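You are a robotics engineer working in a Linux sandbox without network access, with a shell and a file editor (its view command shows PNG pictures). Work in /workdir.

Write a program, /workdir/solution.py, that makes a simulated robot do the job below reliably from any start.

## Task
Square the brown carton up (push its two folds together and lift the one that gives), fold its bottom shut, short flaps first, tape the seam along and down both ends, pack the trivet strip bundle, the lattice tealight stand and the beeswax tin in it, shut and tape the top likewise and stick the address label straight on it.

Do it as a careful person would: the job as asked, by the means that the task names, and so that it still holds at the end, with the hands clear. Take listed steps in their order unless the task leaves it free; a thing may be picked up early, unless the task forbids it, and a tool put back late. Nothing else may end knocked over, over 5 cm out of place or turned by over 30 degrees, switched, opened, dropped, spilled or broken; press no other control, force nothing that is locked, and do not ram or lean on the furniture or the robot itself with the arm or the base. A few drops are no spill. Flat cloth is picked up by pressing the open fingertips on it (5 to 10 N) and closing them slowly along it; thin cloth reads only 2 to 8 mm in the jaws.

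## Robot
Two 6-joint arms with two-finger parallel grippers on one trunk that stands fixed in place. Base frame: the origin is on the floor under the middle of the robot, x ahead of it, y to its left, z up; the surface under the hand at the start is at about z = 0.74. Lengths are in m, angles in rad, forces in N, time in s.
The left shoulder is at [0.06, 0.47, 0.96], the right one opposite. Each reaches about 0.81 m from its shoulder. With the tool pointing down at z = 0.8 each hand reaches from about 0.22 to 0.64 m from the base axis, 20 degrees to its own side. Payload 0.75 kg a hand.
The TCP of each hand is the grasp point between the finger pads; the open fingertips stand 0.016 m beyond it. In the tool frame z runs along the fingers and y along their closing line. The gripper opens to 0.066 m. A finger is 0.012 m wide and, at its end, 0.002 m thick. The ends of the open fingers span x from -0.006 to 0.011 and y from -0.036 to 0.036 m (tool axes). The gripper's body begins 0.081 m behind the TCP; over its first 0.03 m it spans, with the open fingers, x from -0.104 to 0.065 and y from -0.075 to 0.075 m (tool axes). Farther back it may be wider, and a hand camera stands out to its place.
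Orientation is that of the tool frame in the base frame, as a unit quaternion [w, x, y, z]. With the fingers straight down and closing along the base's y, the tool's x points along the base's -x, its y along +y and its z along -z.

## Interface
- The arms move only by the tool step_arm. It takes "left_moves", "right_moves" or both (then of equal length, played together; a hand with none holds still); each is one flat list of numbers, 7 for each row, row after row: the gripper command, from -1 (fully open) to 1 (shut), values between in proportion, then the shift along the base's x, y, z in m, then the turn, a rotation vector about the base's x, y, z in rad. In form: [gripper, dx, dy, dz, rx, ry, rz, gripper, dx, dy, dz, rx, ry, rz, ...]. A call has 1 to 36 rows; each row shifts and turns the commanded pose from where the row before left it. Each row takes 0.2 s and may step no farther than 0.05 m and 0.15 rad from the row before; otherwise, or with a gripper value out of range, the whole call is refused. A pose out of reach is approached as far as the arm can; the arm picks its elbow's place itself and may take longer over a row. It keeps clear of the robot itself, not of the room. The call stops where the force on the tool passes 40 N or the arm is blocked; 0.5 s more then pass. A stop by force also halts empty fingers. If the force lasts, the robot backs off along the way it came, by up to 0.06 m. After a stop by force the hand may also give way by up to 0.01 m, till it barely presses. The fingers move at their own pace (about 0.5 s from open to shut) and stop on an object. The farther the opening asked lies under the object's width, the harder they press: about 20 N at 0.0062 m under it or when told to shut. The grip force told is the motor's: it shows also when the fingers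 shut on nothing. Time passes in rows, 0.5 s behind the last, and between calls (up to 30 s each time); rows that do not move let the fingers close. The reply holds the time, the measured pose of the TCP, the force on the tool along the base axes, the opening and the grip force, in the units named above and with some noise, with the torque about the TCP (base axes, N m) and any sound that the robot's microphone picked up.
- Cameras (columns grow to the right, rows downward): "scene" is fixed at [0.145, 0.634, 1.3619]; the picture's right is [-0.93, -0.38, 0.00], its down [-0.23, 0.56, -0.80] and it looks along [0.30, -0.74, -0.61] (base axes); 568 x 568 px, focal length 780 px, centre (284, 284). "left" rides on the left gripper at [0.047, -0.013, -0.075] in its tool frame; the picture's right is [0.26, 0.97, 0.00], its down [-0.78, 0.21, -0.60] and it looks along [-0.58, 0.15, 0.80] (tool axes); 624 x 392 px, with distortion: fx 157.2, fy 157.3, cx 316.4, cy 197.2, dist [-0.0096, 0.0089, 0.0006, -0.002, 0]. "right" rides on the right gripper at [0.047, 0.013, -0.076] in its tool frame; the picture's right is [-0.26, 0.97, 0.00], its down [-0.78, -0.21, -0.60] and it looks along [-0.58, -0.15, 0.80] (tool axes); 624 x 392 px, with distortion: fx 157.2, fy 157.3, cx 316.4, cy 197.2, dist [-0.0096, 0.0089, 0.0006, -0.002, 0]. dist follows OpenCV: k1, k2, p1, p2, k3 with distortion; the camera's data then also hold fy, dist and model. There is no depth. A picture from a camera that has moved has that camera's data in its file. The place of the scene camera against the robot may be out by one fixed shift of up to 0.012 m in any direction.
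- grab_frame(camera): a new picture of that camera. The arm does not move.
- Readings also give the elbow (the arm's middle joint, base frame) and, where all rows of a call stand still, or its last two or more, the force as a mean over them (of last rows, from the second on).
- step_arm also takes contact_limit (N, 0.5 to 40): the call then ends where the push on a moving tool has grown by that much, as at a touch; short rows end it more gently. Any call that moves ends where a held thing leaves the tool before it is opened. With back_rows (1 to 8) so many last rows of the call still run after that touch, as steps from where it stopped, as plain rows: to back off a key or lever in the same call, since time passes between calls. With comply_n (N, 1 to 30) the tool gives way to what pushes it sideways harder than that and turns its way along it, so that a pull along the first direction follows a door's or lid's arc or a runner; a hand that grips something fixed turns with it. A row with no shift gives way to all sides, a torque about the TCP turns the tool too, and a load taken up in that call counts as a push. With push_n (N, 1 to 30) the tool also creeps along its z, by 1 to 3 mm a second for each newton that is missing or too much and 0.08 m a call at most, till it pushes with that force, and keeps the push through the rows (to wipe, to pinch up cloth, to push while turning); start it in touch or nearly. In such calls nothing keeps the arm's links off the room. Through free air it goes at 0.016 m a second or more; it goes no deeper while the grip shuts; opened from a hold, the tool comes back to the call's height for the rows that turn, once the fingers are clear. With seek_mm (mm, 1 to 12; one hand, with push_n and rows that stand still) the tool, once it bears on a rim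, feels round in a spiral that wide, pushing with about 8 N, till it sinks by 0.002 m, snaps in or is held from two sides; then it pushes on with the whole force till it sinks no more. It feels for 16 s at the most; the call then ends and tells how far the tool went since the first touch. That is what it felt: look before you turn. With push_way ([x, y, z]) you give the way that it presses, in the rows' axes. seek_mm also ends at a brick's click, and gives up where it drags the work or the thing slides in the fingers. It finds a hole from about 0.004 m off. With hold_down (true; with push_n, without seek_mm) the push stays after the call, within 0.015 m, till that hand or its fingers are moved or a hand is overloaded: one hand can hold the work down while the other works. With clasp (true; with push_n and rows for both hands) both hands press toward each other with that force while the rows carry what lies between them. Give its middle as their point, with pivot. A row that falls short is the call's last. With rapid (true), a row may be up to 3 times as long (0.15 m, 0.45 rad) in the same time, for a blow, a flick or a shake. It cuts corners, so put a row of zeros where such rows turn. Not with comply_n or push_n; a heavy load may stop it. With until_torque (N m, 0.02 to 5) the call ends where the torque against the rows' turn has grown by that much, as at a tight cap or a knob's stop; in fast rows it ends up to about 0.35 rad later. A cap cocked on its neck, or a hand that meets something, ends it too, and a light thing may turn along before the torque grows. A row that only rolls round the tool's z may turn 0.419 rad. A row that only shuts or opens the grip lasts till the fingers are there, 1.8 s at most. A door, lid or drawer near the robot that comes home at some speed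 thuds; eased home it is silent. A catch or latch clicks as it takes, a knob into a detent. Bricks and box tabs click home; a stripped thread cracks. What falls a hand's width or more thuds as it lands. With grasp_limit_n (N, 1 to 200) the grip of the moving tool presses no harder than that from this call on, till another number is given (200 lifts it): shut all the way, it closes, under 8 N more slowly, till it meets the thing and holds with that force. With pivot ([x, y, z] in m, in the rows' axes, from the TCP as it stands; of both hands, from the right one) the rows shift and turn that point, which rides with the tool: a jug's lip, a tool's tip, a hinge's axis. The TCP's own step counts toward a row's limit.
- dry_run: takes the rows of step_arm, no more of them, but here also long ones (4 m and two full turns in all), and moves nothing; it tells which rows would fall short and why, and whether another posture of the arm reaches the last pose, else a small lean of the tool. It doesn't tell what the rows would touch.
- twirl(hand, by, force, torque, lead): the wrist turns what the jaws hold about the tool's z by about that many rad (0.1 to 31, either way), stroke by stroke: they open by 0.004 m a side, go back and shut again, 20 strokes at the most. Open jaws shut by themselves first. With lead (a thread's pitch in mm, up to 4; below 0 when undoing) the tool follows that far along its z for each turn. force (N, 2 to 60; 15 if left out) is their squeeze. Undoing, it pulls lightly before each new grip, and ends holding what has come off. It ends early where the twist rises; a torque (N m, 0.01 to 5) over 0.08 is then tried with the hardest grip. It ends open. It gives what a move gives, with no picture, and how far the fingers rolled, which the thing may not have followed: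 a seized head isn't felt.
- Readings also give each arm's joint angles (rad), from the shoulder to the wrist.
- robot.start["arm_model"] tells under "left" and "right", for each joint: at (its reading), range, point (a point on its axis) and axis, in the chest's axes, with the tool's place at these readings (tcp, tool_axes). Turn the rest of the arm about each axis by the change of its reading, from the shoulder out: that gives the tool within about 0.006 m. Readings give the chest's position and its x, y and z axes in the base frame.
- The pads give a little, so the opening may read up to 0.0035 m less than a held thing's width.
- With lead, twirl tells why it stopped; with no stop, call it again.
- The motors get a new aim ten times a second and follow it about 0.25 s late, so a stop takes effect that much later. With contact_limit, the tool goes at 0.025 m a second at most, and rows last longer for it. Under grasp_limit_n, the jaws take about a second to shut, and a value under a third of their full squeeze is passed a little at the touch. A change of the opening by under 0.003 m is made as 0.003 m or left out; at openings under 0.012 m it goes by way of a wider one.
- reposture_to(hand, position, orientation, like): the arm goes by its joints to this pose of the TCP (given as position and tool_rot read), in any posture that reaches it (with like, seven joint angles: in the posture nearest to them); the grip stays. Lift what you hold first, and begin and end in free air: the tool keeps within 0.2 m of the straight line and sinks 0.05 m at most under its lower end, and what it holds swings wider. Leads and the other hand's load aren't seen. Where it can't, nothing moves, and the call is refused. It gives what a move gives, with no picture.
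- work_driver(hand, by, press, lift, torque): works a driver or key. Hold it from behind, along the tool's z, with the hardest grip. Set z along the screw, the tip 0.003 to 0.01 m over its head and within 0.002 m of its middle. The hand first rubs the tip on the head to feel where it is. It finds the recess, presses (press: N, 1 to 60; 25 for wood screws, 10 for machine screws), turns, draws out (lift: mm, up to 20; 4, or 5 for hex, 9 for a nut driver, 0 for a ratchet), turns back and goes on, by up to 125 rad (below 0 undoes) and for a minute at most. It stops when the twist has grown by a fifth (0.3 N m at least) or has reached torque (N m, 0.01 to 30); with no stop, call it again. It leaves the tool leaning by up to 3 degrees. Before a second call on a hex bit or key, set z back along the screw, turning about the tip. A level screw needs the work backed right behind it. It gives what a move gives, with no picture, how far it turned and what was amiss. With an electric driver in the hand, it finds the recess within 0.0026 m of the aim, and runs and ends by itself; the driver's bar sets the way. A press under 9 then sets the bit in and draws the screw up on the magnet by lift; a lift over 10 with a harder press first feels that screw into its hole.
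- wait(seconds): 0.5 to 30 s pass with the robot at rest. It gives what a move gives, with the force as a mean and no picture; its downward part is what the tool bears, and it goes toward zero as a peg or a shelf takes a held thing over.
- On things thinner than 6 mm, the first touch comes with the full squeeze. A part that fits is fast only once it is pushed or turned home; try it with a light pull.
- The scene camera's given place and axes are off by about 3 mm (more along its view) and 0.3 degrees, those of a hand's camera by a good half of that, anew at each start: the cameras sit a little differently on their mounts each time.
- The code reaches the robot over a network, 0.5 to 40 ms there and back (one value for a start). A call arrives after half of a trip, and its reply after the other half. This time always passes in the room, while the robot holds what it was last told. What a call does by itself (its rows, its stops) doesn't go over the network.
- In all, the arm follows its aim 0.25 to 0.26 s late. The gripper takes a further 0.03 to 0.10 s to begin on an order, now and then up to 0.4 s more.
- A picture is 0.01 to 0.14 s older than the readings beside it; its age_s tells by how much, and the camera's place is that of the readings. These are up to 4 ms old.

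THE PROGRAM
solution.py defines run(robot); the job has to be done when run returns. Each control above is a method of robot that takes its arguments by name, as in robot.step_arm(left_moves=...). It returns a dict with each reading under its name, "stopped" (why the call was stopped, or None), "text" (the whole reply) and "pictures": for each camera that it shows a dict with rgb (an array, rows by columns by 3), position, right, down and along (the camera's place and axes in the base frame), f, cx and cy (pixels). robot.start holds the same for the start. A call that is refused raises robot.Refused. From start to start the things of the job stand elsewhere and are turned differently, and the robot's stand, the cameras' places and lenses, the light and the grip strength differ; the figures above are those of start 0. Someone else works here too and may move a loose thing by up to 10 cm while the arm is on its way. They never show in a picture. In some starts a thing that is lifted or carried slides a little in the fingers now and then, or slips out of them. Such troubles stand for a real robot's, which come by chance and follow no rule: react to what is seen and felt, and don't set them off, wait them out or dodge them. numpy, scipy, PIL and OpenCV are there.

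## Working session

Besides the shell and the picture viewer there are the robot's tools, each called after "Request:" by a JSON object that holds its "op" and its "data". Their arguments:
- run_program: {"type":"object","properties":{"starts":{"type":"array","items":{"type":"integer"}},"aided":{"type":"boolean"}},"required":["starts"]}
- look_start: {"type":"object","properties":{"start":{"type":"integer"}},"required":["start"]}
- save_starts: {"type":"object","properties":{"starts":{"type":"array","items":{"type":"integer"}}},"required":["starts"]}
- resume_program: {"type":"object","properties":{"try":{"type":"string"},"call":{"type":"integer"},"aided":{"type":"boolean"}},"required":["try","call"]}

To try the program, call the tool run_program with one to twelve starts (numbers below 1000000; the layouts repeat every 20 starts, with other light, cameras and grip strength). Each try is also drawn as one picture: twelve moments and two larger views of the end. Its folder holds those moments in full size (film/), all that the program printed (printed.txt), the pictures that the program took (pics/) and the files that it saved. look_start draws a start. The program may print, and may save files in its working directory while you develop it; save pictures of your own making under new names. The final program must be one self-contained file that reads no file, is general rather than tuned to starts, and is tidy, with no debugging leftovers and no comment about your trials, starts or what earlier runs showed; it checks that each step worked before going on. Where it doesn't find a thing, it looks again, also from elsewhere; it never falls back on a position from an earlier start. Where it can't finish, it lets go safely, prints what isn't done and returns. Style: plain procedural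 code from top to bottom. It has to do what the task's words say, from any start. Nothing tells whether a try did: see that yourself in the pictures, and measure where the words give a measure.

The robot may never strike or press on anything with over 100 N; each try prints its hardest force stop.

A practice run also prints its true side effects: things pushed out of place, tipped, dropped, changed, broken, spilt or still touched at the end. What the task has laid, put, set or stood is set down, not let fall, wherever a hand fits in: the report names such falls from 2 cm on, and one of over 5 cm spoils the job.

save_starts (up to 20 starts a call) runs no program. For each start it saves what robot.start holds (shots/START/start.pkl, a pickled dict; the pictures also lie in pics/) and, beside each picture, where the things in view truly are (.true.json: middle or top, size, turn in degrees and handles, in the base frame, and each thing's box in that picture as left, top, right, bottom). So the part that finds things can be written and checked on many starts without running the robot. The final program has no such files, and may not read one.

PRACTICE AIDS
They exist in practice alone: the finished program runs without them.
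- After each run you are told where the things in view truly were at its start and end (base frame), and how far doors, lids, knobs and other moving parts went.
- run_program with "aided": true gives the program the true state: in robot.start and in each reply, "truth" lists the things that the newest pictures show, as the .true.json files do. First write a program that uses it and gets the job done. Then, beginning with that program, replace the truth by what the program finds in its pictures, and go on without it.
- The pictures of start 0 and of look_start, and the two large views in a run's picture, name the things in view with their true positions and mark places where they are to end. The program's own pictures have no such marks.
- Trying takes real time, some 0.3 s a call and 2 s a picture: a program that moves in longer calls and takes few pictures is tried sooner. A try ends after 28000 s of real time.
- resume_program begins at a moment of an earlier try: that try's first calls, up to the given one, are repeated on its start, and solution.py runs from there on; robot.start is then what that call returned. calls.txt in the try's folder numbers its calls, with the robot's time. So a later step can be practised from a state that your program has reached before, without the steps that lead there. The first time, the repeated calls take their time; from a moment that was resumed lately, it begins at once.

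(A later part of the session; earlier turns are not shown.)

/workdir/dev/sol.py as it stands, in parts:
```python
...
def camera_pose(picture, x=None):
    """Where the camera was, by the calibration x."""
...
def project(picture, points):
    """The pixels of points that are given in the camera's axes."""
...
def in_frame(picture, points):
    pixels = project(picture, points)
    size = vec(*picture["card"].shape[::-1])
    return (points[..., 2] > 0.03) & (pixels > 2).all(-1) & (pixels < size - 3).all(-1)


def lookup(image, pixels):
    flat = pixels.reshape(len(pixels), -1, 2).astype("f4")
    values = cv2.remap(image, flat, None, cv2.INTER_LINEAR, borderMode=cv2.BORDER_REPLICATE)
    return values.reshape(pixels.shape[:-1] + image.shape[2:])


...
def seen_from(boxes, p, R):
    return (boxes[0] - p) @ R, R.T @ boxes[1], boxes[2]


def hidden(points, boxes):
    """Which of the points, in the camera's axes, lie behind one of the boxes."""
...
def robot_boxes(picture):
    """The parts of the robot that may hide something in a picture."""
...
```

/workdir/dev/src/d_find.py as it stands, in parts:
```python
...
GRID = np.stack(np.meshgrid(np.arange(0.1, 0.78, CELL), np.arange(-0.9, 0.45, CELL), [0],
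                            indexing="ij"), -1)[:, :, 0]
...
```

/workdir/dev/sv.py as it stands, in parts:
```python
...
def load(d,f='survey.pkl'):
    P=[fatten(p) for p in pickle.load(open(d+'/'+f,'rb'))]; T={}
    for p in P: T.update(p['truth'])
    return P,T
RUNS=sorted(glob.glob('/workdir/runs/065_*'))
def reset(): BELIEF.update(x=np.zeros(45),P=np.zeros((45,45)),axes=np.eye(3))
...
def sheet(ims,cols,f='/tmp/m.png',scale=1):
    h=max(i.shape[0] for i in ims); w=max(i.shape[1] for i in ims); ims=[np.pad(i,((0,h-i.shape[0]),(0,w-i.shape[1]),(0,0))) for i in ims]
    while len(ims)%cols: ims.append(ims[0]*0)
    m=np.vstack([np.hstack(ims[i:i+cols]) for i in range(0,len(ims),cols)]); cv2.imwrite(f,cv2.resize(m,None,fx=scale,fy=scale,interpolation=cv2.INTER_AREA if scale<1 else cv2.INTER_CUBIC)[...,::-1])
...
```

```bash
cd /workdir; cat dev/src/c_vision.py dev/src/d_find.py dev/src/z_run.py; cat solution.py
```

```text
# ---------------------------------------------------------------- pictures

def take(name):
    """A new picture, with what is needed to work out where its camera truly was."""
    shot = call("grab_frame", camera=name)["pictures"][name]
    light = np.log(cv2.GaussianBlur(shot["rgb"].astype("f4"), (0, 0), 0.7) + 12)
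    warmth = light[..., 0] - light[..., 2]
    sample = warmth[::4, ::4]
    warmth = warmth - np.median(np.append(sample[np.abs(sample) < 0.22], 0))
    return {"name": name, "rgb": shot["rgb"], "light": light, "warmth": warmth,
            "card": np.clip((warmth - 0.15) / 0.12, 0, 1),
            "place": vec(*shot["position"]),
            "axes": np.column_stack([shot["right"], shot["down"], shot["along"]]),
            "focal": vec(shot["f"], shot.get("fy", shot["f"])), "centre": vec(shot["cx"], shot["cy"]),
            "lens": shot.get("dist", np.zeros(5)),
            "joints": {hand: read_joints(hand) for hand in HANDS},
            "gaps": {hand: opening(hand) for hand in HANDS}}


def camera_pose(picture, x=None):
    """Where the camera was, by the calibration x."""
    x = BELIEF["x"] if x is None else x
    name, p, R = picture["name"], picture["place"], picture["axes"]
    mount = x[MOUNT[name]]
    p, R = p + R @ mount[:3], R @ rotation(mount[3:])
    if name == "scene":
        return p, R
    read_p, read_R = forward(name, picture["joints"][name])
    true_p, true_R = forward(name, picture["joints"][name] + x[ZERO[name]])
    return true_p + true_R @ read_R.T @ (p - read_p), true_R @ read_R.T @ R


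def project(picture, points):
    """The pixels of points that are given in the camera's axes."""
    x, y = (np.clip(points[..., i] / np.maximum(points[..., 2], 1e-3), -3, 3) for i in (0, 1))
    k1, k2, p1, p2, k3 = picture["lens"]
    r2 = x * x + y * y
    k = 1 + r2 * (k1 + r2 * (k2 + r2 * k3))
    bent = [x * k + 2 * p1 * x * y + p2 * (r2 + 2 * x * x), y * k + p1 * (r2 + 2 * y * y) + 2 * p2 * x * y]
    return np.stack(bent, -1) * picture["focal"] + picture["centre"]


def in_frame(picture, points):
    pixels = project(picture, points)
    size = vec(*picture["card"].shape[::-1])
    return (points[..., 2] > 0.03) & (pixels > 2).all(-1) & (pixels < size - 3).all(-1)


def lookup(image, pixels):
    flat = pixels.reshape(len(pixels), -1, 2).astype("f4")
    values = cv2.remap(image, flat, None, cv2.INTER_LINEAR, borderMode=cv2.BORDER_REPLICATE)
    return values.reshape(pixels.shape[:-1] + image.shape[2:])


# Things are modelled as boxes: (middles, axes, half sizes), one row for each box.

def as_boxes(boxes):
    return tuple(np.array(column) for column in zip(*boxes))


def seen_from(boxes, p, R):
    return (boxes[0] - p) @ R, R.T @ boxes[1], boxes[2]


def hidden(points, boxes):
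    """Which of the points, in the camera's axes, lie behind one of the boxes."""
    middles, axes, halves = boxes
    origin = -np.einsum("kij,ki->kj", axes, middles)[:, None]
    rays = points @ axes + 1e-12
    halves = np.maximum(halves - 0.0004, 1e-5)[:, None]
    a, b = (-halves - origin) / rays, (halves - origin) / rays
    enter, leave = np.minimum(a, b).max(-1), np.maximum(a, b).min(-1)
    return ((enter < leave) & (enter < 0.999) & (leave > 0)).any(0)


def robot_boxes(picture):
    """The parts of the robot that may hide something in a picture."""
    boxes = []
    for hand in HANDS:
        p, R, points, _ = chain(hand, picture["joints"][hand] + BELIEF["x"][ZERO[hand]])
        half_gap = picture["gaps"][hand] / 2
        for s in (1, -1):
            for z, length, width, thickness in FINGER:
                middle = vec(0.002, s * (half_gap + thickness - 0.001), z)
                boxes.append((p + R @ middle, R, vec(width, thickness, length)))
        if hand != picture["name"]:
            boxes.append((p + R @ vec(-0.015, 0, -0.145), R, vec(0.08, 0.07, 0.065)))
        for a, b in ((points[1], points[2]), (points[2], points[4])):
            half = vec(0.04, 0.045, np.linalg.norm(b - a) / 2 + 0.02)
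            boxes.append(((a + b) / 2, frame(b - a, Z + 0.01 * X), half))
    return as_boxes(boxes)


FINGER = ((0.005, 0.012, 0.010, 0.004), (-0.02, 0.014, 0.017, 0.008), (-0.057, 0.024, 0.025, 0.014))


def edge_points(halves, spacing):
    """Points along the boxes' edges: their box, their place in it and the edge's direction."""
    rows = [(k, np.insert(vec(*signs), axis, t) * half, np.eye(3)[axis])
            for k, half in enumerate(halves) for axis in range(3)
            for signs in itertools.product((-1, 1), repeat=2)
            for count in [int(2 * half[axis] / spacing)]
            for t in (np.arange(count) + 0.5) / max(count, 1) * 2 - 1]
    return tuple(np.array(column) for column in zip(*rows))


def placed(edges, boxes, chosen=slice(None), along=0):
    box, place, direction = (column[chosen] for column in edges)
    return boxes[0][box] + np.einsum("nij,nj->ni", boxes[1][box], place + along * direction)


def edge_profiles(picture, colour, boxes, points, across, reach):
    """For each point of a model's edges: how much like that edge the pixels across it look."""
    pixels, along = project(picture, points), across[:, ::-1] * vec(1, -1)
    steps = np.arange(-reach, reach + 1.0)
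    grid = (pixels[:, None, None] + steps[:, None, None] * across[:, None, None]
            + vec(-2, 0, 2)[:, None] * along[:, None, None])
    strips = lookup(np.dstack([picture["light"][..., 1], 1.5 * picture["warmth"], colour]), grid)
    mean = strips.mean(2)
    slope = np.linalg.norm(np.gradient(mean[..., :2], axis=1), axis=-1)
    slant = np.linalg.norm(strips[:, :, 2, :2] - strips[:, :, 0, :2], axis=-1) / 4
    strength = np.maximum(slope - 1.5 * slant - 0.008, 0)
    peaks = (slope == maximum_filter1d(slope, 3, axis=1)) * strength / (strength + 0.04)
    aside = np.c_[2.5 * across / picture["focal"], np.zeros(len(points))] * points[:, 2:]
    outline = hidden(9 * (points + aside), boxes) * 1.0 - hidden(9 * (points - aside), boxes)
    padded = np.pad(mean[..., 2], ((0, 0), (3, 3)), "edge")
    ahead, behind = padded[:, 6:], padded[:, :-6]
    inside = np.where(outline[:, None] > 0, ahead, behind)
    right_colours = np.where(outline[:, None] == 0, 0.6 * np.maximum(ahead, behind),
                             0.25 * inside + 0.75 * np.maximum(outline[:, None] * (ahead - behind), 0))
    return peaks * right_colours, slope, outline != 0


def search(profiles, weights, J, start, spread):
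    """Samples ever closer round the step of the parameters that puts most points on edges."""
    reach, rows = profiles.shape[1] // 2, np.arange(len(J))
    step = np.zeros(len(start))
    for _ in range(4):
        blur = max(0.9, 0.35 * np.sqrt(np.median(np.einsum("ni,ij,nj->n", J, spread, J))))
        soft = np.max([np.roll(profiles, k, 1) * np.exp(-k * k / (2 * blur * blur))
                       for k in range(-int(2 * blur), int(2 * blur) + 1)], axis=0)
        soft[:, [0, -1]] = 0
        tries = np.vstack([step, CHANCE.multivariate_normal(step, spread, 600)])
        places = np.clip(np.rint(tries @ J.T + reach), 0, 2 * reach).astype(int)
        merit = soft[rows, places] @ weights - 0.003 * weights.sum() * ((start + tries) ** 2).sum(1)
        best = tries[np.argsort(-merit)[:30]]
        step, spread = best.mean(0), 0.25 * spread + 0.75 * np.cov(best.T)
    return step, spread


def refine(profiles, slope, weights, J, start):
    """Least squares on the nearest edges: the step, its information and each point's support."""
    reach, rows = profiles.shape[1] // 2, np.arange(len(J))
    steps, step = np.arange(-reach, reach + 1.0), np.zeros(len(start))
    for _ in range(3):
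        near = profiles * np.exp(-(steps - (J @ step)[:, None]) ** 2 / 3.4)
        k = np.clip(near.argmax(1), 1, 2 * reach - 1)
        support = near[rows, k]
        low, mid, high = (slope[rows, k + j] for j in (-1, 0, 1))
        found = steps[k] + np.clip(0.5 * (low - high) / np.minimum(low + high - 2 * mid, -1e-6), -0.5, 0.5)
        weighted = 0.25 * J.T * support * weights
        step = np.linalg.solve(weighted @ J + np.eye(len(step)), weighted @ found - start)
    return step, weighted @ J, support


def fit_edges(picture, colour, edges, model, covariance):
    """Fits model(y), boxes in the camera's axes, to a picture; y is near 0 by the covariance.

    Gives y, its information, a score and the share of the visible outline that was found.
    """
    root = np.linalg.cholesky(covariance)
    w, spread = np.zeros(len(root)), np.eye(len(root))
    robot = seen_from(robot_boxes(picture), *camera_pose(picture))
    for turn in range(7):
        boxes = model(root @ w)
        points = placed(edges, boxes)
        chosen = np.flatnonzero(in_frame(picture, points))
        chosen = chosen[~hidden(points[chosen], boxes)]
        chosen = chosen[~hidden(points[chosen], robot)]
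        if len(chosen) < 10:
            return {"y": 0 * w, "information": 0 * spread, "score": 0, "share": 0}
        pixels = project(picture, points[chosen])
        along = project(picture, placed(edges, boxes, chosen, 0.002)) - pixels
        length = np.linalg.norm(along, axis=1) + 1e-9
        across, weights = along[:, ::-1] * vec(-1, 1) / length[:, None], np.minimum(2 * length, 1)
        J = np.array([((project(picture, placed(edges, model(root @ (w + 0.01 * e)), chosen)) - pixels)
                       * across).sum(1) / 0.01 for e in np.eye(len(w))]).T
        reach = int(np.clip(2.5 * np.percentile(np.einsum("ni,ij,nj->n", J, spread, J), 80) ** 0.5, 6, 60))
        profiles, slope, outline = edge_profiles(picture, colour, boxes, points[chosen], across, reach)
        if turn < 4:
            step, spread = search(profiles, weights, J, w, spread)
            spread = (4 if turn < 3 else 0) * spread + 1e-4 * np.eye(len(w))
        else:
            step, information, support = refine(profiles, slope, weights, J, w)
        w = w + step
    back = np.linalg.inv(root)
    return {"y": root @ w, "information": back.T @ information @ back, "score": support @ weights,
            "share": ((support > 0.1) * weights) @ outline / (weights @ outline + 3)}


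CHANCE = np.random.default_rng(0)


# ---------------------------------------------------------------- the carton's model
# Its x runs along the long walls and its z toward the top flaps. The walls are numbered
# round it, 0 and 2 being the long ones; flaps 0 to 3 are their top flaps and 4 to 7 their
# bottom flaps. A flap's angle is 0 in line with its wall and 90 when shut, and the corner
# angle between walls 0 and 3 is 2 when the carton lies flat and 90 when it is square.

LENGTH, WIDTH, CARD, FLAP = 0.21, 0.14, 0.0035, 0.07
HINGE = (0.0505, 0.047) * 2
END, FLANK, LID = LENGTH / 2 + CARD, WIDTH / 2 + CARD, HINGE[0] + CARD / 2
PANELS = 0.5 * np.array([(LENGTH, 2 * HINGE[0], CARD), (WIDTH, 2 * HINGE[1], CARD)] * 2
                        + [(LENGTH - 2 * CARD, FLAP, CARD), (WIDTH - 2 * CARD, FLAP, CARD)] * 4)
CARTON_EDGES = edge_points(PANELS, 0.008)

# One belief holds the joints' zero errors, the cameras' mounts and the carton's state.
ZERO = {"left": slice(0, 6), "right": slice(6, 12)}
MOUNT = {"left": slice(12, 18), "right": slice(18, 24), "scene": slice(24, 30)}
PLACE, TURN, CORNER, FLAPS, CARTON = slice(30, 33), slice(33, 36), 36, slice(37, 45), slice(30, 45)
RIG_SPREAD = vec(*[0.012, 0.007, 0.007, 0.03, 0.022, 0.055] * 2, *([0.0018] * 3 + [0.003] * 3) * 2,
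                 *[0.008] * 3, *[0.005] * 3)
BELIEF = {}


def folds(corner):
    """The four folds between the walls, in the carton's axes."""
    short, long = WIDTH * compass(-corner), LENGTH * X
    return np.array([-long - short, long - short, long + short, short - long]) / 2


def carton(x=None):
    """The carton's middle, axes, corner angle and flap angles."""
    x = BELIEF["x"] if x is None else x
    return x[PLACE].copy(), rotation(x[TURN]) @ BELIEF["axes"], x[CORNER], x[FLAPS].copy()


def carton_boxes(p, R, corner, flaps):
    middles, axes = np.zeros((12, 3)), np.zeros((12, 3, 3))
    ends = folds(corner)
    for wall in range(4):
        a, b = ends[wall], ends[(wall + 1) % 4]
        along = unit(b - a)
        out = vec(-along[1], along[0], 0)
        middles[wall], axes[wall] = (a + b + CARD * out) / 2, (along, Z, out)
        for flap, up in ((wall, Z), (wall + 4, -Z)):
            c, s = cos(flaps[flap]), sin(flaps[flap])
            middles[flap + 4] = middles[wall] + HINGE[wall] * up + FLAP / 2 * (c * up - s * out)
            axes[flap + 4] = along, c * up - s * out, c * out + s * up
    return middles @ R.T + p, R @ axes.transpose(0, 2, 1), PANELS


def expect(p=None, R=None, corner=None, flaps=None):
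    """Sets what the carton should be like after a step; flaps maps numbers to angles."""
    x = BELIEF["x"]
    now = carton()
    BELIEF["axes"], x[TURN] = now[1] if R is None else R, 0
    x[PLACE], x[CORNER] = now[0] if p is None else p, now[2] if corner is None else corner
    for flap, angle in (flaps or {}).items():
        x[FLAPS][flap] = angle


def doubt(slide=0.004, yaw=1.5, corner=0.0, flaps=None, rise=0.0005, tilt=0.2):
    """Widens the belief by how far the carton may have got from what is expected."""
    angles = [(flaps or {}).get(flap, 0.2) for flap in range(8)]
    spread = vec(slide, slide, rise, *np.radians([tilt, tilt, yaw]), corner, *angles)
    BELIEF["P"][CARTON, CARTON] += np.diag(spread ** 2)


def observe(picture, tries=2):
    """Improves the belief by the carton's edges in a picture; tells how well they fitted."""
    def relative(x):
        eye, axes = camera_pose(picture, x)
        p, R, corner, flaps = carton(x)
        return (p - eye) @ axes, axes.T @ R, np.r_[corner, flaps]

    def change(x):
        p, R, shape = relative(x)
        return np.r_[p - start[0], turn_between(start[1], R), shape - start[2]]

    def model(y):
        shape = start[2] + y[6:]
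        return carton_boxes(start[0] + y[:3], rotation(y[3:6]) @ start[1], shape[0], shape[1:])

    x, P = BELIEF["x"], BELIEF["P"]
    start = relative(x)
    H = np.array([change(x + 1e-4 * e) / 1e-4 for e in np.eye(len(x))]).T
    C = H @ P @ H.T + np.diag(vec(*[0.0007] * 3, *[0.003] * 3, 0.1, *[0.4] * 8) ** 2)
    fit = max((fit_edges(picture, picture["card"], CARTON_EDGES, model, C) for _ in range(tries)),
              key=lambda f: f["score"])
    if fit["share"] < 0.5 or fit["score"] < 12:
        return 0
    gain = P @ H.T @ np.linalg.inv(C)
    left = np.linalg.inv(np.linalg.inv(C) + fit["information"])
    BELIEF.update(x=x + gain @ fit["y"], P=P - gain @ (C - left) @ gain.T)
    return fit["score"]


# ---------------------------------------------------------------- finding things

SURVEY = {
    "left": ((-0.5, 0.3, 0.9, -0.1, 1.9, 1.5), (-0.6, 0.0, 1.9, -0.9, 0.7, 0.6),
             (-1.1, 0.7, 0.8, 0.0, 1.5, 0.6), (-1.2, 0.2, 1.8, 0.7, 0.4, -1.0),
             (-1.0, 0.2, 1.8, -0.7, 0.6, -1.7)),
    "right": ((-0.3, -0.1, 1.6, -0.2, 1.8, -2.1), (-0.9, 0.2, 2.0, 0.7, 1.7, 0.3),
              (0.0, -0.3, 2.4, 1.0, 0.9, -1.0), (0.6, 0.2, 1.0, -0.3, 1.8, -1.7),
              (0.6, 0.2, 1.4, -0.2, 1.7, -0.4), (0.9, 0.3, 1.4, -0.1, 1.3, 1.0))}
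CELL = 0.004
GRID = np.stack(np.meshgrid(np.arange(0.1, 0.78, CELL), np.arange(-0.9, 0.45, CELL), [0],
                            indexing="ij"), -1)[:, :, 0]


def survey():
    """Pictures of the whole table from many sides, first by one hand and then by the other."""
    pictures = []
    travel({hand: vec(*HOME[hand], 0, 1.5, 0) for hand in HANDS}, dict.fromkeys(HANDS, OPEN))
    for hand in HANDS:
        for q in SURVEY[hand]:
            swing({hand: [vec(*q), vec(*q)]})
            pictures.append(take(hand))
        pictures.append(take("scene"))
        go_home(hand)
    return pictures


def begin(robot):
    LINK.update(robot=robot, reading=robot.start)
    BELIEF.update(x=np.zeros(45), P=np.zeros((45, 45)), axes=np.eye(3))
    for hand in HANDS:
        ARM[hand] = {"gap": OPEN, "bias": SAG}
        adopt(hand)
import sys; sys.path.insert(0,'/workdir/dev')
from w import *
@guard
def run(robot):
    begin(robot); P=survey(); pickle.dump([slim(p) for p in P],open('survey.pkl','wb')); mark('survey')
```

```bash
cd /workdir; cat dev/st.py; cat dev/box.py
```

```text
from box import *
def begin():
    rep('left',V(0.3,0.15,1.0),DOWN); rep('right',V(0.33,-0.35,1.0),DOWN)
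def square():
    p,R,th,_=see('flat'); c=corners(th)@R.T+p; A,C=c[0]*[1,1,0],c[2]*[1,1,0]; u=unit(C-A); v=np.cross(Z,u)
    def tool(t): return rv(np.radians(t)*v)@frame(-Z,-v)
    RL,RR=tool(-38),tool(38)
    go(left=(tip(A-0.02*u+0.82*Z,RL),RL,1),right=(tip(C+0.025*u+0.82*Z,RR),RR,1)); sh()
    go(left=(tip(A-0.01*u+0.752*Z,RL),),right=(tip(C+0.015*u+0.752*Z,RR),),step=0.02); sh()
    go(left=(tip(A-0.01*u+0.732*Z,RL),),right=(tip(C+0.015*u+0.732*Z,RR),),step=0.005,free=False); sh()
    zl,zr=meas('left')[0][2],meas('right')[0][2]
    pl=S['left']['p'].copy(); pl[2]=zl; pr=S['right']['p'].copy(); pr[2]=zr+0.0065
    go(left=(pl+0.002*Z,),right=(pr,)); sh()
    pl=pl+0.006*u; pr=pr-0.014*u
    go(left=(pl,),right=(pr,),step=0.005); sh(); settle('left','right',tol=0.0007,mask=(.3,.3,1)); sh(); print(zl,zr,meas('left')[0][2]-zl,meas('right')[0][2]-zr)
    pr=pr-0.008*u
    go(left=(pl,None,None,2*u),right=(pr,None,None,-2*u),step=0.003); print(meas('left')[0][2]-zl,meas('right')[0][2]-zr)
    go(left=(pl,None,None,10*u),right=(pr,None,None,-10*u)); print(meas('left')[0][2]-zl,meas('right')[0][2]-zr)
    for F in (12,17,22):
        go(left=(pl,None,None,F*u),right=(pr+0.012*Z,None,None,-F*u),step=0.004,still=2); sh(tag=F)
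        th=see('lift')[2]
        if th>4: break
    mark('cracked')
    pl,_=meas('left'); pr,_=meas('right'); a0=np.radians(th)
    def arc(a): a=np.radians(a); return pr+0.14*((np.cos(a)-np.cos(a0))*u+(np.sin(a)-np.sin(a0))*Z)
    for a,F in ((12,10),(20,7),(35,5),(50,4),(65,3),(80,3)):
        if a<=th: continue
        w=unit(arc(a)-pl)
        go(left=(pl,RL,None,F*w-4*Z),right=(arc(a),RR,None,-F*w),step=0.008); sh()
        see(a)
    mark('eighty')
    go(right=(arc(88),RR,None,-1*u-3*Z),step=0.008); see(88)
    go(left=(pl-0.03*u+0.03*Z,)); go(left=(pl-0.12*u+0.2*Z,)); see('away')
    for a in (100,115,125,135):
        go(right=(arc(a),RR,None,-1*u-3*Z),step=0.008); sh('right'); see(a)
    for a in (120,105,90,75):
        go(right=(arc(a)+0.015*Z,),step=0.012,free=False)
    go(right=(S['right']['p']+0.05*u+0.05*Z,),step=0.02); see('rel')
    mark('square')
def grip(w): return 1-2*w/0.066
def onwall(c,n,w,al,cam=1):
    """open fingertips at c on a wall with inward normal n, the tool leaning toward w by al deg, camera on the side of w"""
    a=np.radians(al); R=frame(np.cos(a)*n-np.sin(a)*w,cam*(np.sin(a)*n+np.cos(a)*w))
    return c-R@V(np.clip(0.0025+cam*al*0.001,-0.006,0.011),0,0.016),R
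def side(h,c,u,psi,al,back=0,off=0):
    """camera-down reference; off shifts along the finger line"""
    n=-u if h=='left' else u; Q=rv(np.radians(psi)*u)
    return onwall(c-n*(0.1085+back)+off*Q@np.cross(Z,u),n,-Q@Z,-al)
def stand(to=(0.33,-0.15),zc=0.86,F=7):
    p,R,th,_=see('before'); u=unit(R[:,0]*[1,1,0]); u=u*np.sign(u[1]); sg={'left':-1,'right':1}; g=grip(0.05); off=0.022
    p=p+u*0.0735/np.tan(np.radians(th)); p[2]=0.8135; back={h:0 for h in HANDS}
    def at(c,u,psi,al,F=0,b=0,**kw): return go(*[side(h,c,u,psi,al,b+back[h],off)+(g,F*sg[h]*u) for h in HANDS],**kw)
    for h in HANDS: rep(h,*side(h,p+0.12*Z,u,90,0,0.05,off),like=(*S[h]['q'][:3],*((-2,1,1.5) if h=='left' else (1.5,1,-2))))
    at(p+0.1*Z,u,90,0,b=0.045); at(p,u,90,0,b=0.04); mark('beside')
    for b in (0.02,0.01,0.0,-0.005,-0.01): at(p,u,90,0,b=b,step=0.005,free=False); sh(); q=see(b); print('      X',q[1][:,0])
    for h in HANDS: back[h]=b-(meas(h)[0]-S[h]['p'])@u*sg[h]
    print(back); at(p,u,90,0,F); sh(); see('clasped')
    up=V(p[0],p[1],0.9); at(up,u,90,0,F,step=0.02); sh(); see('up')
    paths={h:[] for h in HANDS}; end=V(to[0],to[1],0.9)
    for t in np.linspace(0,1,16)[1:]:
        ut=unit(u+t*(Y-u))
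        for h in HANDS: paths[h].append(side(h,up+t*(end-up),ut,90+90*t,-20*t,back[h],off)+(g,F*ut*sg[h]))
    play(paths); sh(); see('turned')
    c=V(to[0],to[1],zc)
    at(c,Y,180,-20,F,step=0.01); sh(); see('down')
    at(c,Y,180,-20,b=0.03,step=0.01,free=False); see('free')
    mark('stood')
def hinge(st,name):
    """middle of a flap's hinge, its outward normal and the way along which it stands open"""
    p,R,th,ang=st; m=parts(th,{})['%s %s flap'%name]; up=R@unit(m['centre']-m['pivot']); return p+R@m['pivot'],np.cross(up,R@m['axis']),up
def truth(name,cams=('right','scene','left')):
    if RB[0] is None: return None
    for c in cams:
        pic(c)
        for t in S['truth']:
            if t['name']==name: return t
def gun_in_hand(tag=''):
    g=truth('red tape gun',('scene','right','left'))
    if g is None: h,c=V(-.007,0,.022),V(.023,.018,.11)
    else:
        p,R=meas('right'); h,c=[R.T@(np.array(v)-p) for v in (g['handles'][0],g['centre'])]
    ax=unit((c-h)*[1,0,1]); tw=np.arctan2((c-h)[1],np.hypot((c-h)[0],(c-h)[2]))-np.arctan2(.018,.093); G=rv(tw*np.cross(ax,Y))@np.column_stack([ax,Y,np.cross(ax,Y)])
    S['gun']=h+G@V(.235,-.0335,0),np.column_stack([ax,Y,np.cross(ax,Y)])
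    print('   gun',tag,'h',h.round(3),'angle %.0f twist %.0f'%(np.degrees(np.arctan2(ax[0],ax[2])),np.degrees(tw)),'roller',S['gun'][0].round(3),'at',(meas('right')[0]+meas('right')[1]@S['gun'][0]).round(3))
def gun_at(c,u,lean):
    """roller's middle at c, travel along u, handle leaning toward u"""
    a=np.radians(lean); x=-np.cos(a)*Z-np.sin(a)*u; y=np.sin(a)*Z-np.cos(a)*u
    R=np.column_stack([x,y,np.cross(x,y)])@S['gun'][1].T
    return c-R@S['gun'][0],R
def take_gun():
    g=truth('red tape gun') or {'handles':[[.36,-.57,.769]],'yaw':7}; print(g)
    Q=Rz(g['yaw']); G=np.array(g['handles'][0])+Q@V(-.008,0,0); R=Q@Ry(-20)@DOWN
    rep('right',G+0.12*Z,R); go(right=(G+0.06*Z,R,-0.5)); go(right=(G,),step=0.02); settle('right'); sh('right')
    go(right=(None,None,1),still=3)
    go(right=(G+V(0.03,0,0.15),),step=0.015); go(right=(G+V(0.05,0,0.32),Q@Ry(-15)@DOWN),step=0.015,still=3); gun_in_hand()
    return G,R
def roller(tag,R=None):
    gun_in_hand(); q,R,_,_=see(tag)
    if RB[0]:
        m=meas('right'); d=m[0]+m[1]@S['gun'][0]-q; print('      roller X %.4f Y %.4f Z %.4f'%(d@R[:,0],d@R[:,1],d[2]),'F',np.round(S['r']['right_force']),'e',((m[0]-S['right']['p'])*1000).round(0))
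def axes(st):
    p,R,_,_=st; u=unit(R[:,0]*[1,1,0]); u=-u*np.sign(u[1]); return p+0.0523*Z,u,np.cross(Z,u)
def hold(top,u,x,up,F=0,gap=0.056):
    T=frame(-Z+u,Z); return top+x*u+up*Z-T@V(-0.006,0,0.016),T,grip(gap),-F*Z
def half():
    top,u,v=axes(see('half')); e=top+0.1085*u
    def at(c,lean,tag,step=0.02,**kw): go(right=gun_at(c,u,lean)+(1,),step=step,**kw); roller(tag)
    def line(d,n): a=S['right']; return [(a['p']+d*t,a['R']) for t in np.linspace(0,1,n+1)[1:]]
    at(top-0.015*u+0.05*Z,25,'over'); at(top-0.015*u+0.03*Z,25,'above'); go(right=gun_at(top-0.015*u+0.011*Z,u,25)+(1,-3*Z),step=0.008,free=False)
    push('right',[],-Z,8,still=8); roller('on')
    for d in (0.06,0.055):
        push('right',line(d*u,12),-Z,8); roller('roll'); pic('left')
    at(e+0.01*u+0.035*Z,30,'off',free=False); resync('right',Z)
    def brace(b): return onwall(top-(0.1085+b)*u-0.025*Z,u,Z,25)+(grip(0.056),)
    go(left=hold(top,u,-0.075,0.02),free=False); go(left=hold(top,u,-0.14,0.02)); go(left=brace(0.025)); go(left=brace(-0.002),step=0.008,free=False); see('braced')
    at(e+0.035*u+0.01*Z,60,'round'); at(e+0.03*u-0.008*Z,90,'round'); at(e+0.016*u-0.006*Z,90,'near')
    push('right',[],-u,8,still=10); roller('wall')
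    push('right',line(-0.05*Z,12),-u,8); roller('down'); mark('down')
    at(e+0.04*u-0.04*Z,80,'off',free=False); resync('right',u); at(e+0.15*u-0.02*Z,45,'off'); at(e+0.19*u-0.05*Z,10,'look'); pic('right')
    go(left=brace(0.04),free=False); go(left=(S['left']['p']+0.1*Z,))
def put_gun(G,yaw):
    Q=Rz(yaw); d=Q@X; R=Q@Ry(-20)@DOWN; L=S['gun'][0][2]+0.01; head=G*[1,1,0]+0.252*d+0.755*Z
    def at(e): e=np.radians(e); return head+L*(np.sin(e)*Z-np.cos(e)*d)+0.014*Z*np.cos(e),R
    go(right=(at(68)[0]+0.08*Z,R),step=0.03); gun_in_hand(); go(right=at(68),step=0.015,free=False); gun_in_hand()
    for e in (55,40,25,10,0): go(right=at(e),step=0.015,free=False); gun_in_hand(e)
    go(right=(None,None,grip(0.05)),still=2); go(right=(S['right']['p']+0.08*Z,),step=0.02); print(truth('red tape gun'))
def lean(az,a,cam=1):
    d=Rz(az)@X; return frame(-np.cos(np.radians(a))*Z-np.sin(np.radians(a))*d,-cam*d)
def turn(to):
    for half,a in ((0.0735,0.075),(0.1085,0.045)):
        p,R,_,_=see('turn'); yaw=np.degrees(np.arctan2(R[1,0],R[0,0])); z=p[2]+0.0523-0.025
        n0=180+(yaw+(90 if half<0.1 else 0)+90)%180-90
        T={'left':lean(135,35),'right':lean(-70,25)}
        def at(t,b=0,up=0):
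            m=p+t*(to-p); m[2]=z+up; Q=Rz(n0+t*(90-n0))
            return [(tip(m+s*Q@V(half+0.005+b,-a,0),T[h]),T[h],1,O) for s,h in zip((1,-1),HANDS)]
        if half<0.1:
            for h,q in zip(HANDS,at(0,0.03,up=0.07)): rep(h,*q[:2],like=(*S[h]['q'][:3],0,1,0))
        go(*at(0,0.03,up=0.07)); go(*at(0,0.025)); go(*at(0),step=0.01); see('held'); sh()
        play(dict(zip(HANDS,zip(*[at(t) for t in np.linspace(0,1,19)[1:]])))); see('turned'); sh()
        go(*at(1,0.03),step=0.015); go(*at(1,0.03,up=0.07))
def flip(to=(0.33,-0.11),F=7):
    p,R,th,_=see('before'); u=unit(R[:,0]*[1,1,0]); u=u*np.sign(u[1]); sg={'left':-1,'right':1}; g=grip(0.056); back={h:0 for h in HANDS}
    c0=p-0.02*Z; up=V(to[0],to[1],0.895); c1=V(to[0],to[1],0.74+0.0523+0.02)
    def pose(h,c,u,psi,al,b=0,F=0): return side(h,c,u,psi,al,b+back[h])+(g,F*sg[h]*u)
    def at(c,u,psi,al,F=0,b=0,**kw): return go(*[pose(h,c,u,psi,al,b,F) for h in HANDS],**kw)
    def arc(h): return [pose(h,up,unit(u+t*(Y-u)),195-180*t,-10*np.cos(np.pi*t),0,F) for t in np.linspace(0,1,28)]
    for h in HANDS:
        first=pose(h,c0+0.08*Z,u,195,-10,0.04); _,q=choose(h,{0:[first]+arc(h)+[pose(h,c1,Y,15,10)]}); rep(h,*first[:2],like=q)
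    at(c0+0.08*Z,u,195,-10,b=0.04); at(c0,u,195,-10,b=0.035); at(c0,u,195,-10,b=-0.01,step=0.006,free=False)
    for h in HANDS: back[h]=-0.01-(meas(h)[0]-S[h]['p'])@u*sg[h]
    print(back); at(c0,u,195,-10,F); see('clasped')
    at(c0*[1,1,0]+0.9*Z,u,195,-10,F,step=0.015); at(up,u,195,-10,F,step=0.015); see('up')
    A={h:arc(h) for h in HANDS}
    for i in (0,7,14,21): play({h:v[i:i+7] for h,v in A.items()}); see(i)
    at(c1,Y,15,10,F,step=0.01); see('down')
    at(c1,Y,15,10,b=0.03,step=0.01,free=False); see('free'); at(c1+0.15*Z,Y,15,10,b=0.05)
def flapway(st,name,b,r,x=0,side=1):
    """point on the outer (side=1) or inner face of a flap at angle b, r from its hinge; and that face's normal"""
    m,out,up=hinge(st,name); out=out*np.sign(out@(m-st[0])); b=np.radians(b); d=up*np.cos(b)-out*np.sin(b); n=side*(out*np.cos(b)+up*np.sin(b))
    return m+r*d+x*np.cross(up,out)+0.002*n,n
def sides(st,end):
    """near/far long flap and left/right short flap"""
    L=sorted(('front','back'),key=lambda n:hinge(st,(n,end))[0][0]); s=sorted(('left','right'),key=lambda n:-hinge(st,(n,end))[0][1])
    return [(n,end) for n in L],[(n,end) for n in s]
def splay():
    st=see('splay'); p=st[0]; _,u,v=axes(st); L,_=sides(st,'top'); T={'left':frame(-Z+0.5*u,Z),'right':frame(-Z-0.5*u,Z)}
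    def at(b,r,up=0,off=0,F=0):
        o=[]
        for h,n,s in zip(HANDS,L,(-1,1)):
            c,nn=flapway(st,n,b,r,side=-1); o.append((tip(c+s*0.04*u+up*Z+(0.004+off)*nn,T[h]),T[h],1,-F*nn))
        return o
    for h,q in zip(HANDS,at(0,0.05,0.08,0.02)): rep(h,*q[:2],like=(*S[h]['q'][:3],0,1,0))
    go(*at(0,0.05,0.06,0.02)); go(*at(0,0.05,0,0.02),step=0.02); see('in')
    for b,F in ((0,1),(-20,4),(-40,5),(-60,5),(-80,5)):
        go(*at(b,0.05,F=F),step=0.01,free=False); see(b); fs()
    go(*at(-30,0.05,0.03),free=False); go(*at(-30,0.05,0.1)); see('rel')
def slant(yaw,a,cam=1):
    """fingers closing across the heading yaw, wrist leaning back by a"""
    d=Rz(yaw)@X; return frame(-np.cos(np.radians(a))*Z+np.sin(np.radians(a))*d,cam*d)
from lib2 import *
LEN,WID,TH,FLAP=0.21,0.14,0.0035,0.07
WALLS=('front','right','back','left'); HALF={'front':.0505,'back':.0505,'left':.047,'right':.047}
X,Y,Z=np.eye(3)
def corners(th):
    w=WID*V(np.cos(np.radians(th)),-np.sin(np.radians(th)),0); l=LEN*X
    return np.array([-l-w,l-w,l+w,-l+w])/2
def parts(th,ang):
    c=corners(th); o={}
    for i,n in enumerate(WALLS):
        a,b=c[i],c[(i+1)%4]; d=unit(b-a); out=np.cross(Z,d); m=(a+b)/2+out*TH/2
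        o[n+' wall']={'centre':m}
        if i: o[n+' wall']['pivot']=a
        for e,s in (('top',1),('bottom',-1)):
            k=f'{n} {e} flap'; f=np.radians(ang.get(k,0)); p=m+s*HALF[n]*Z; dr=s*Z*np.cos(f)-out*np.sin(f)
            o[k]={'pivot':p,'centre':p+dr*FLAP/2,'axis':np.cross(s*Z,-out)}
    return o
def state(T,tag=None):
    ang={k[13:]:t['now'] for k,t in T.items() if 'now' in t}
    th=[ang[k] if k!='back wall' else 180-ang[k] for k in ang if 'wall' in k]; th=np.mean(th) if th else S.get('th',90); S['th']=th
    M=parts(th,ang); a=[];b=[]
    for k,m in M.items():
        t=T.get('brown carton '+k if k!='front wall' else 'brown carton')
        if not t: continue
        for f in ('centre','pivot'):
            if f in m and f in t: a.append(m[f]); b.append(t[f])
        if 'axis' in m: a.append(m['pivot']+0.05*m['axis']); b.append(np.array(t['pivot'])+0.05*np.array(t['axis']))
    a,b=np.array(a),np.array(b); R=Rot.align_vectors(b-b.mean(0),a-a.mean(0))[0].as_matrix(); p=b.mean(0)-R@a.mean(0)
    err=np.abs(a@R.T+p-b).max()
    if tag is not None: print(tag,'n=%d t=%.0f'%(S['n'],S['r']['time_s']),p.round(3),'yaw %.0f'%np.degrees(np.arctan2(R[1,0],R[0,0])),'Z',R[:,2].round(2),'th %.0f'%th,' '.join('%s=%d'%(k[0]+k.split()[1][0],v) for k,v in sorted(ang.items()) if 'flap' in k and abs(v)>=1.5),'ERR %.3f'%err if err>0.003 else '')
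    return p,R,th,ang
def see(tag=None,cams=('scene',)):
    T={}
    if RB[0] is None: return state(S['T'],tag)
    for c in list(cams)+[c for c in ('scene','right','left') if c not in cams]:
        if c not in cams and sum('flap' in k for k in T)>=2 and any('wall' in k for k in T): break
        pic(c); T.update({t['name']:t for t in S['truth']})
    S['T']=T
    return state(T,tag)
```

```bash
cd /workdir; ls runs | tail -30; nproc; free -g; python3 -c "
import json,glob
f=sorted(glob.glob('shots/2/pics/*scene.true.json'))[0]
for t in json.load(open(f)) if isinstance(json.load(open(f)),list) else json.load(open(f)).items(): print(str(t)[:420])
"; cat dev/dry | head -50
```

```text
049_start2
050_start2
051_start2
052_start2
053_start2
054_start2
055_start2
056_start2
057_start2
058_start2
059_start2
060_start2
061_start2
062_start2
063_start2
064_start15
064_start2
064_start9
065_start20
065_start21
065_start23
065_start24
065_start26
065_start27
065_start28
065_start30
065_start31
065_start34
065_start36
065_start37
2
               total        used        free      shared  buff/cache   available
Mem:               3           0           3           0           0           3
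Swap:              0           0           0
('time_s', 0.0)
('things', [{'name': 'brown carton', 'centre': [0.371, -0.112, 0.742], 'size': [0.21, 0.101, 0.004], 'yaw': -94.0, 'tilt': 0, 'foot_top_z': [0.74, 0.743], 'box': [279, 334, 377, 387]}, {'name': 'trivet strip bundle', 'centre': [0.488, 0.189, 0.749], 'size': [0.14, 0.042, 0.019], 'yaw': 120.0, 'tilt': 0, 'foot_top_z': [0.74, 0.759]}, {'name': 'brown carton inside', 'top': [0.326, -0.11, 0.813], 'size': [0.198, 0.128],
#!/bin/bash
cd /tmp && python3 -c "
import sys; sys.path.insert(0,'/workdir')
import solution; solution.run(None)" | cut -c1-${1:-170}
```

```bash
cd /workdir; python3 - <<'E'
import sys; sys.path.insert(0,'dev')
from sv import *
reset(); P,T=load(RUNS[3])
for k,t in T.items():
    if 'carton' not in k or k=='brown carton': print({a:b for a,b in t.items() if a!='box'})
print([k for k in T if 'carton' in k])
print([ (p['name'],camera_pose(p)[0].round(2)) for p in P])
E
```

```text
{'name': 'trivet strip bundle', 'centre': [0.422, -0.046, 0.749], 'size': [0.14, 0.042, 0.019], 'yaw': -63.0, 'tilt': 0, 'foot_top_z': [0.74, 0.759]}
{'name': 'lattice tealight stand', 'centre': [0.557, -0.211, 0.76], 'size': [0.052, 0.052, 0.04], 'yaw': -149.0, 'tilt': 0, 'foot_top_z': [0.74, 0.78]}
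{'name': 'beeswax tin', 'centre': [0.335, 0.112, 0.75], 'size': [0.05, 0.05, 0.02], 'yaw': 38.0, 'tilt': 0, 'foot_top_z': [0.74, 0.76]}
{'name': 'address label', 'centre': [0.606, 0.041, 0.815], 'size': [0.076, 0.114, 0.0], 'yaw': -67.0, 'tilt': 0, 'foot_top_z': [0.814, 0.816]}
{'name': 'red tape gun', 'centre': [0.43, -0.685, 0.769], 'size': [0.307, 0.125, 0.058], 'yaw': 15.0, 'tilt': 0, 'foot_top_z': [0.74, 0.798], 'handles': [[0.344, -0.726, 0.769]]}
{'name': 'brown carton', 'centre': [0.401, -0.321, 0.742], 'size': [0.21, 0.101, 0.004], 'yaw': -113.0, 'tilt': 0, 'foot_top_z': [0.74, 0.743]}
{'name': 'label feeder', 'centre': [0.63, 0.051, 0.777], 'size': [0.12, 0.118, 0.075], 'yaw': -67.0, 'tilt': 0, 'foot_top_z': [0.74, 0.815]}
{'name': 'leaflet', 'centre': [0.743, -0.283, 0.873], 'size': [0.42, 0.193, 0.265], 'yaw': -96.0, 'tilt': 0, 'foot_top_z': [0.74, 1.005]}
['brown carton inside', 'brown carton back wall', 'brown carton right wall', 'brown carton back top flap', 'brown carton right top flap', 'brown carton back bottom flap', 'brown carton right bottom flap', 'brown carton front top flap', 'brown carton left wall', 'brown carton front bottom flap', 'brown carton left top flap', 'brown carton', 'brown carton left bottom flap']
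[('left', array([0.45, 0.3 , 1.21])), ('left', array([0.32, 0.19, 1.06])), ('left', array([0.3 , 0.02, 1.04])), ('left', array([0.23, 0.05, 1.  ])), ('left', array([0.27, 0.02, 1.06])), ('scene', array([-0.03, -0.83,  1.45])), ('right', array([ 0.35, -0.63,  1.18])), ('right', array([ 0.3 , -0.62,  1.04])), ('right', array([ 0.28, -0.39,  1.01])), ('right', array([ 0.44, -0.31,  1.24])), ('right', array([ 0.37, -0.29,  1.11])), ('right', array([ 0.3 , -0.1 ,  1.06])), ('scene', array([-0.03, -0.83,  1.45]))]
```

```bash
cd /workdir; cat >> dev/src/d_find.py <<'E'
def top_view(picture, image, height, grid=GRID):
    """An image's values over the table at a height, and how well the camera sees each cell."""
    eye, axes = camera_pose(picture)
    points = (grid + height * Z - eye) @ axes
    seen = in_frame(picture, points)
    seen[seen] = ~hidden(points[seen], seen_from(robot_boxes(picture), eye, axes))
    steep = (eye[2] - height) / np.linalg.norm(points, axis=-1)
    return lookup(image, project(picture, points)), seen * (steep > 0.35) * steep ** 2


E
dev/build; python3 - <<'E'
import sys; sys.path.insert(0,'dev')
from sv import *
ims=[]
for d in RUNS:
    reset(); P,T=load(d); t=time.time()
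    V=[top_view(p,p['card'],0.745) for p in P]
    m=sum(a*w for a,w in V)/(sum(w for a,w in V)+1e-6)
    V=[top_view(p,p['rgb'],0.745) for p in P]
    c=sum(a*w[...,None] for a,w in V)/(sum(w for a,w in V)+1e-6)[...,None]
    ims+= [c[::-1,::-1].astype('u1'),np.dstack([m[::-1,::-1]*255]*3).astype('u1')]
print(time.time()-t)
sheet(ims,4)
E
```

```text
1.7033157348632812
```

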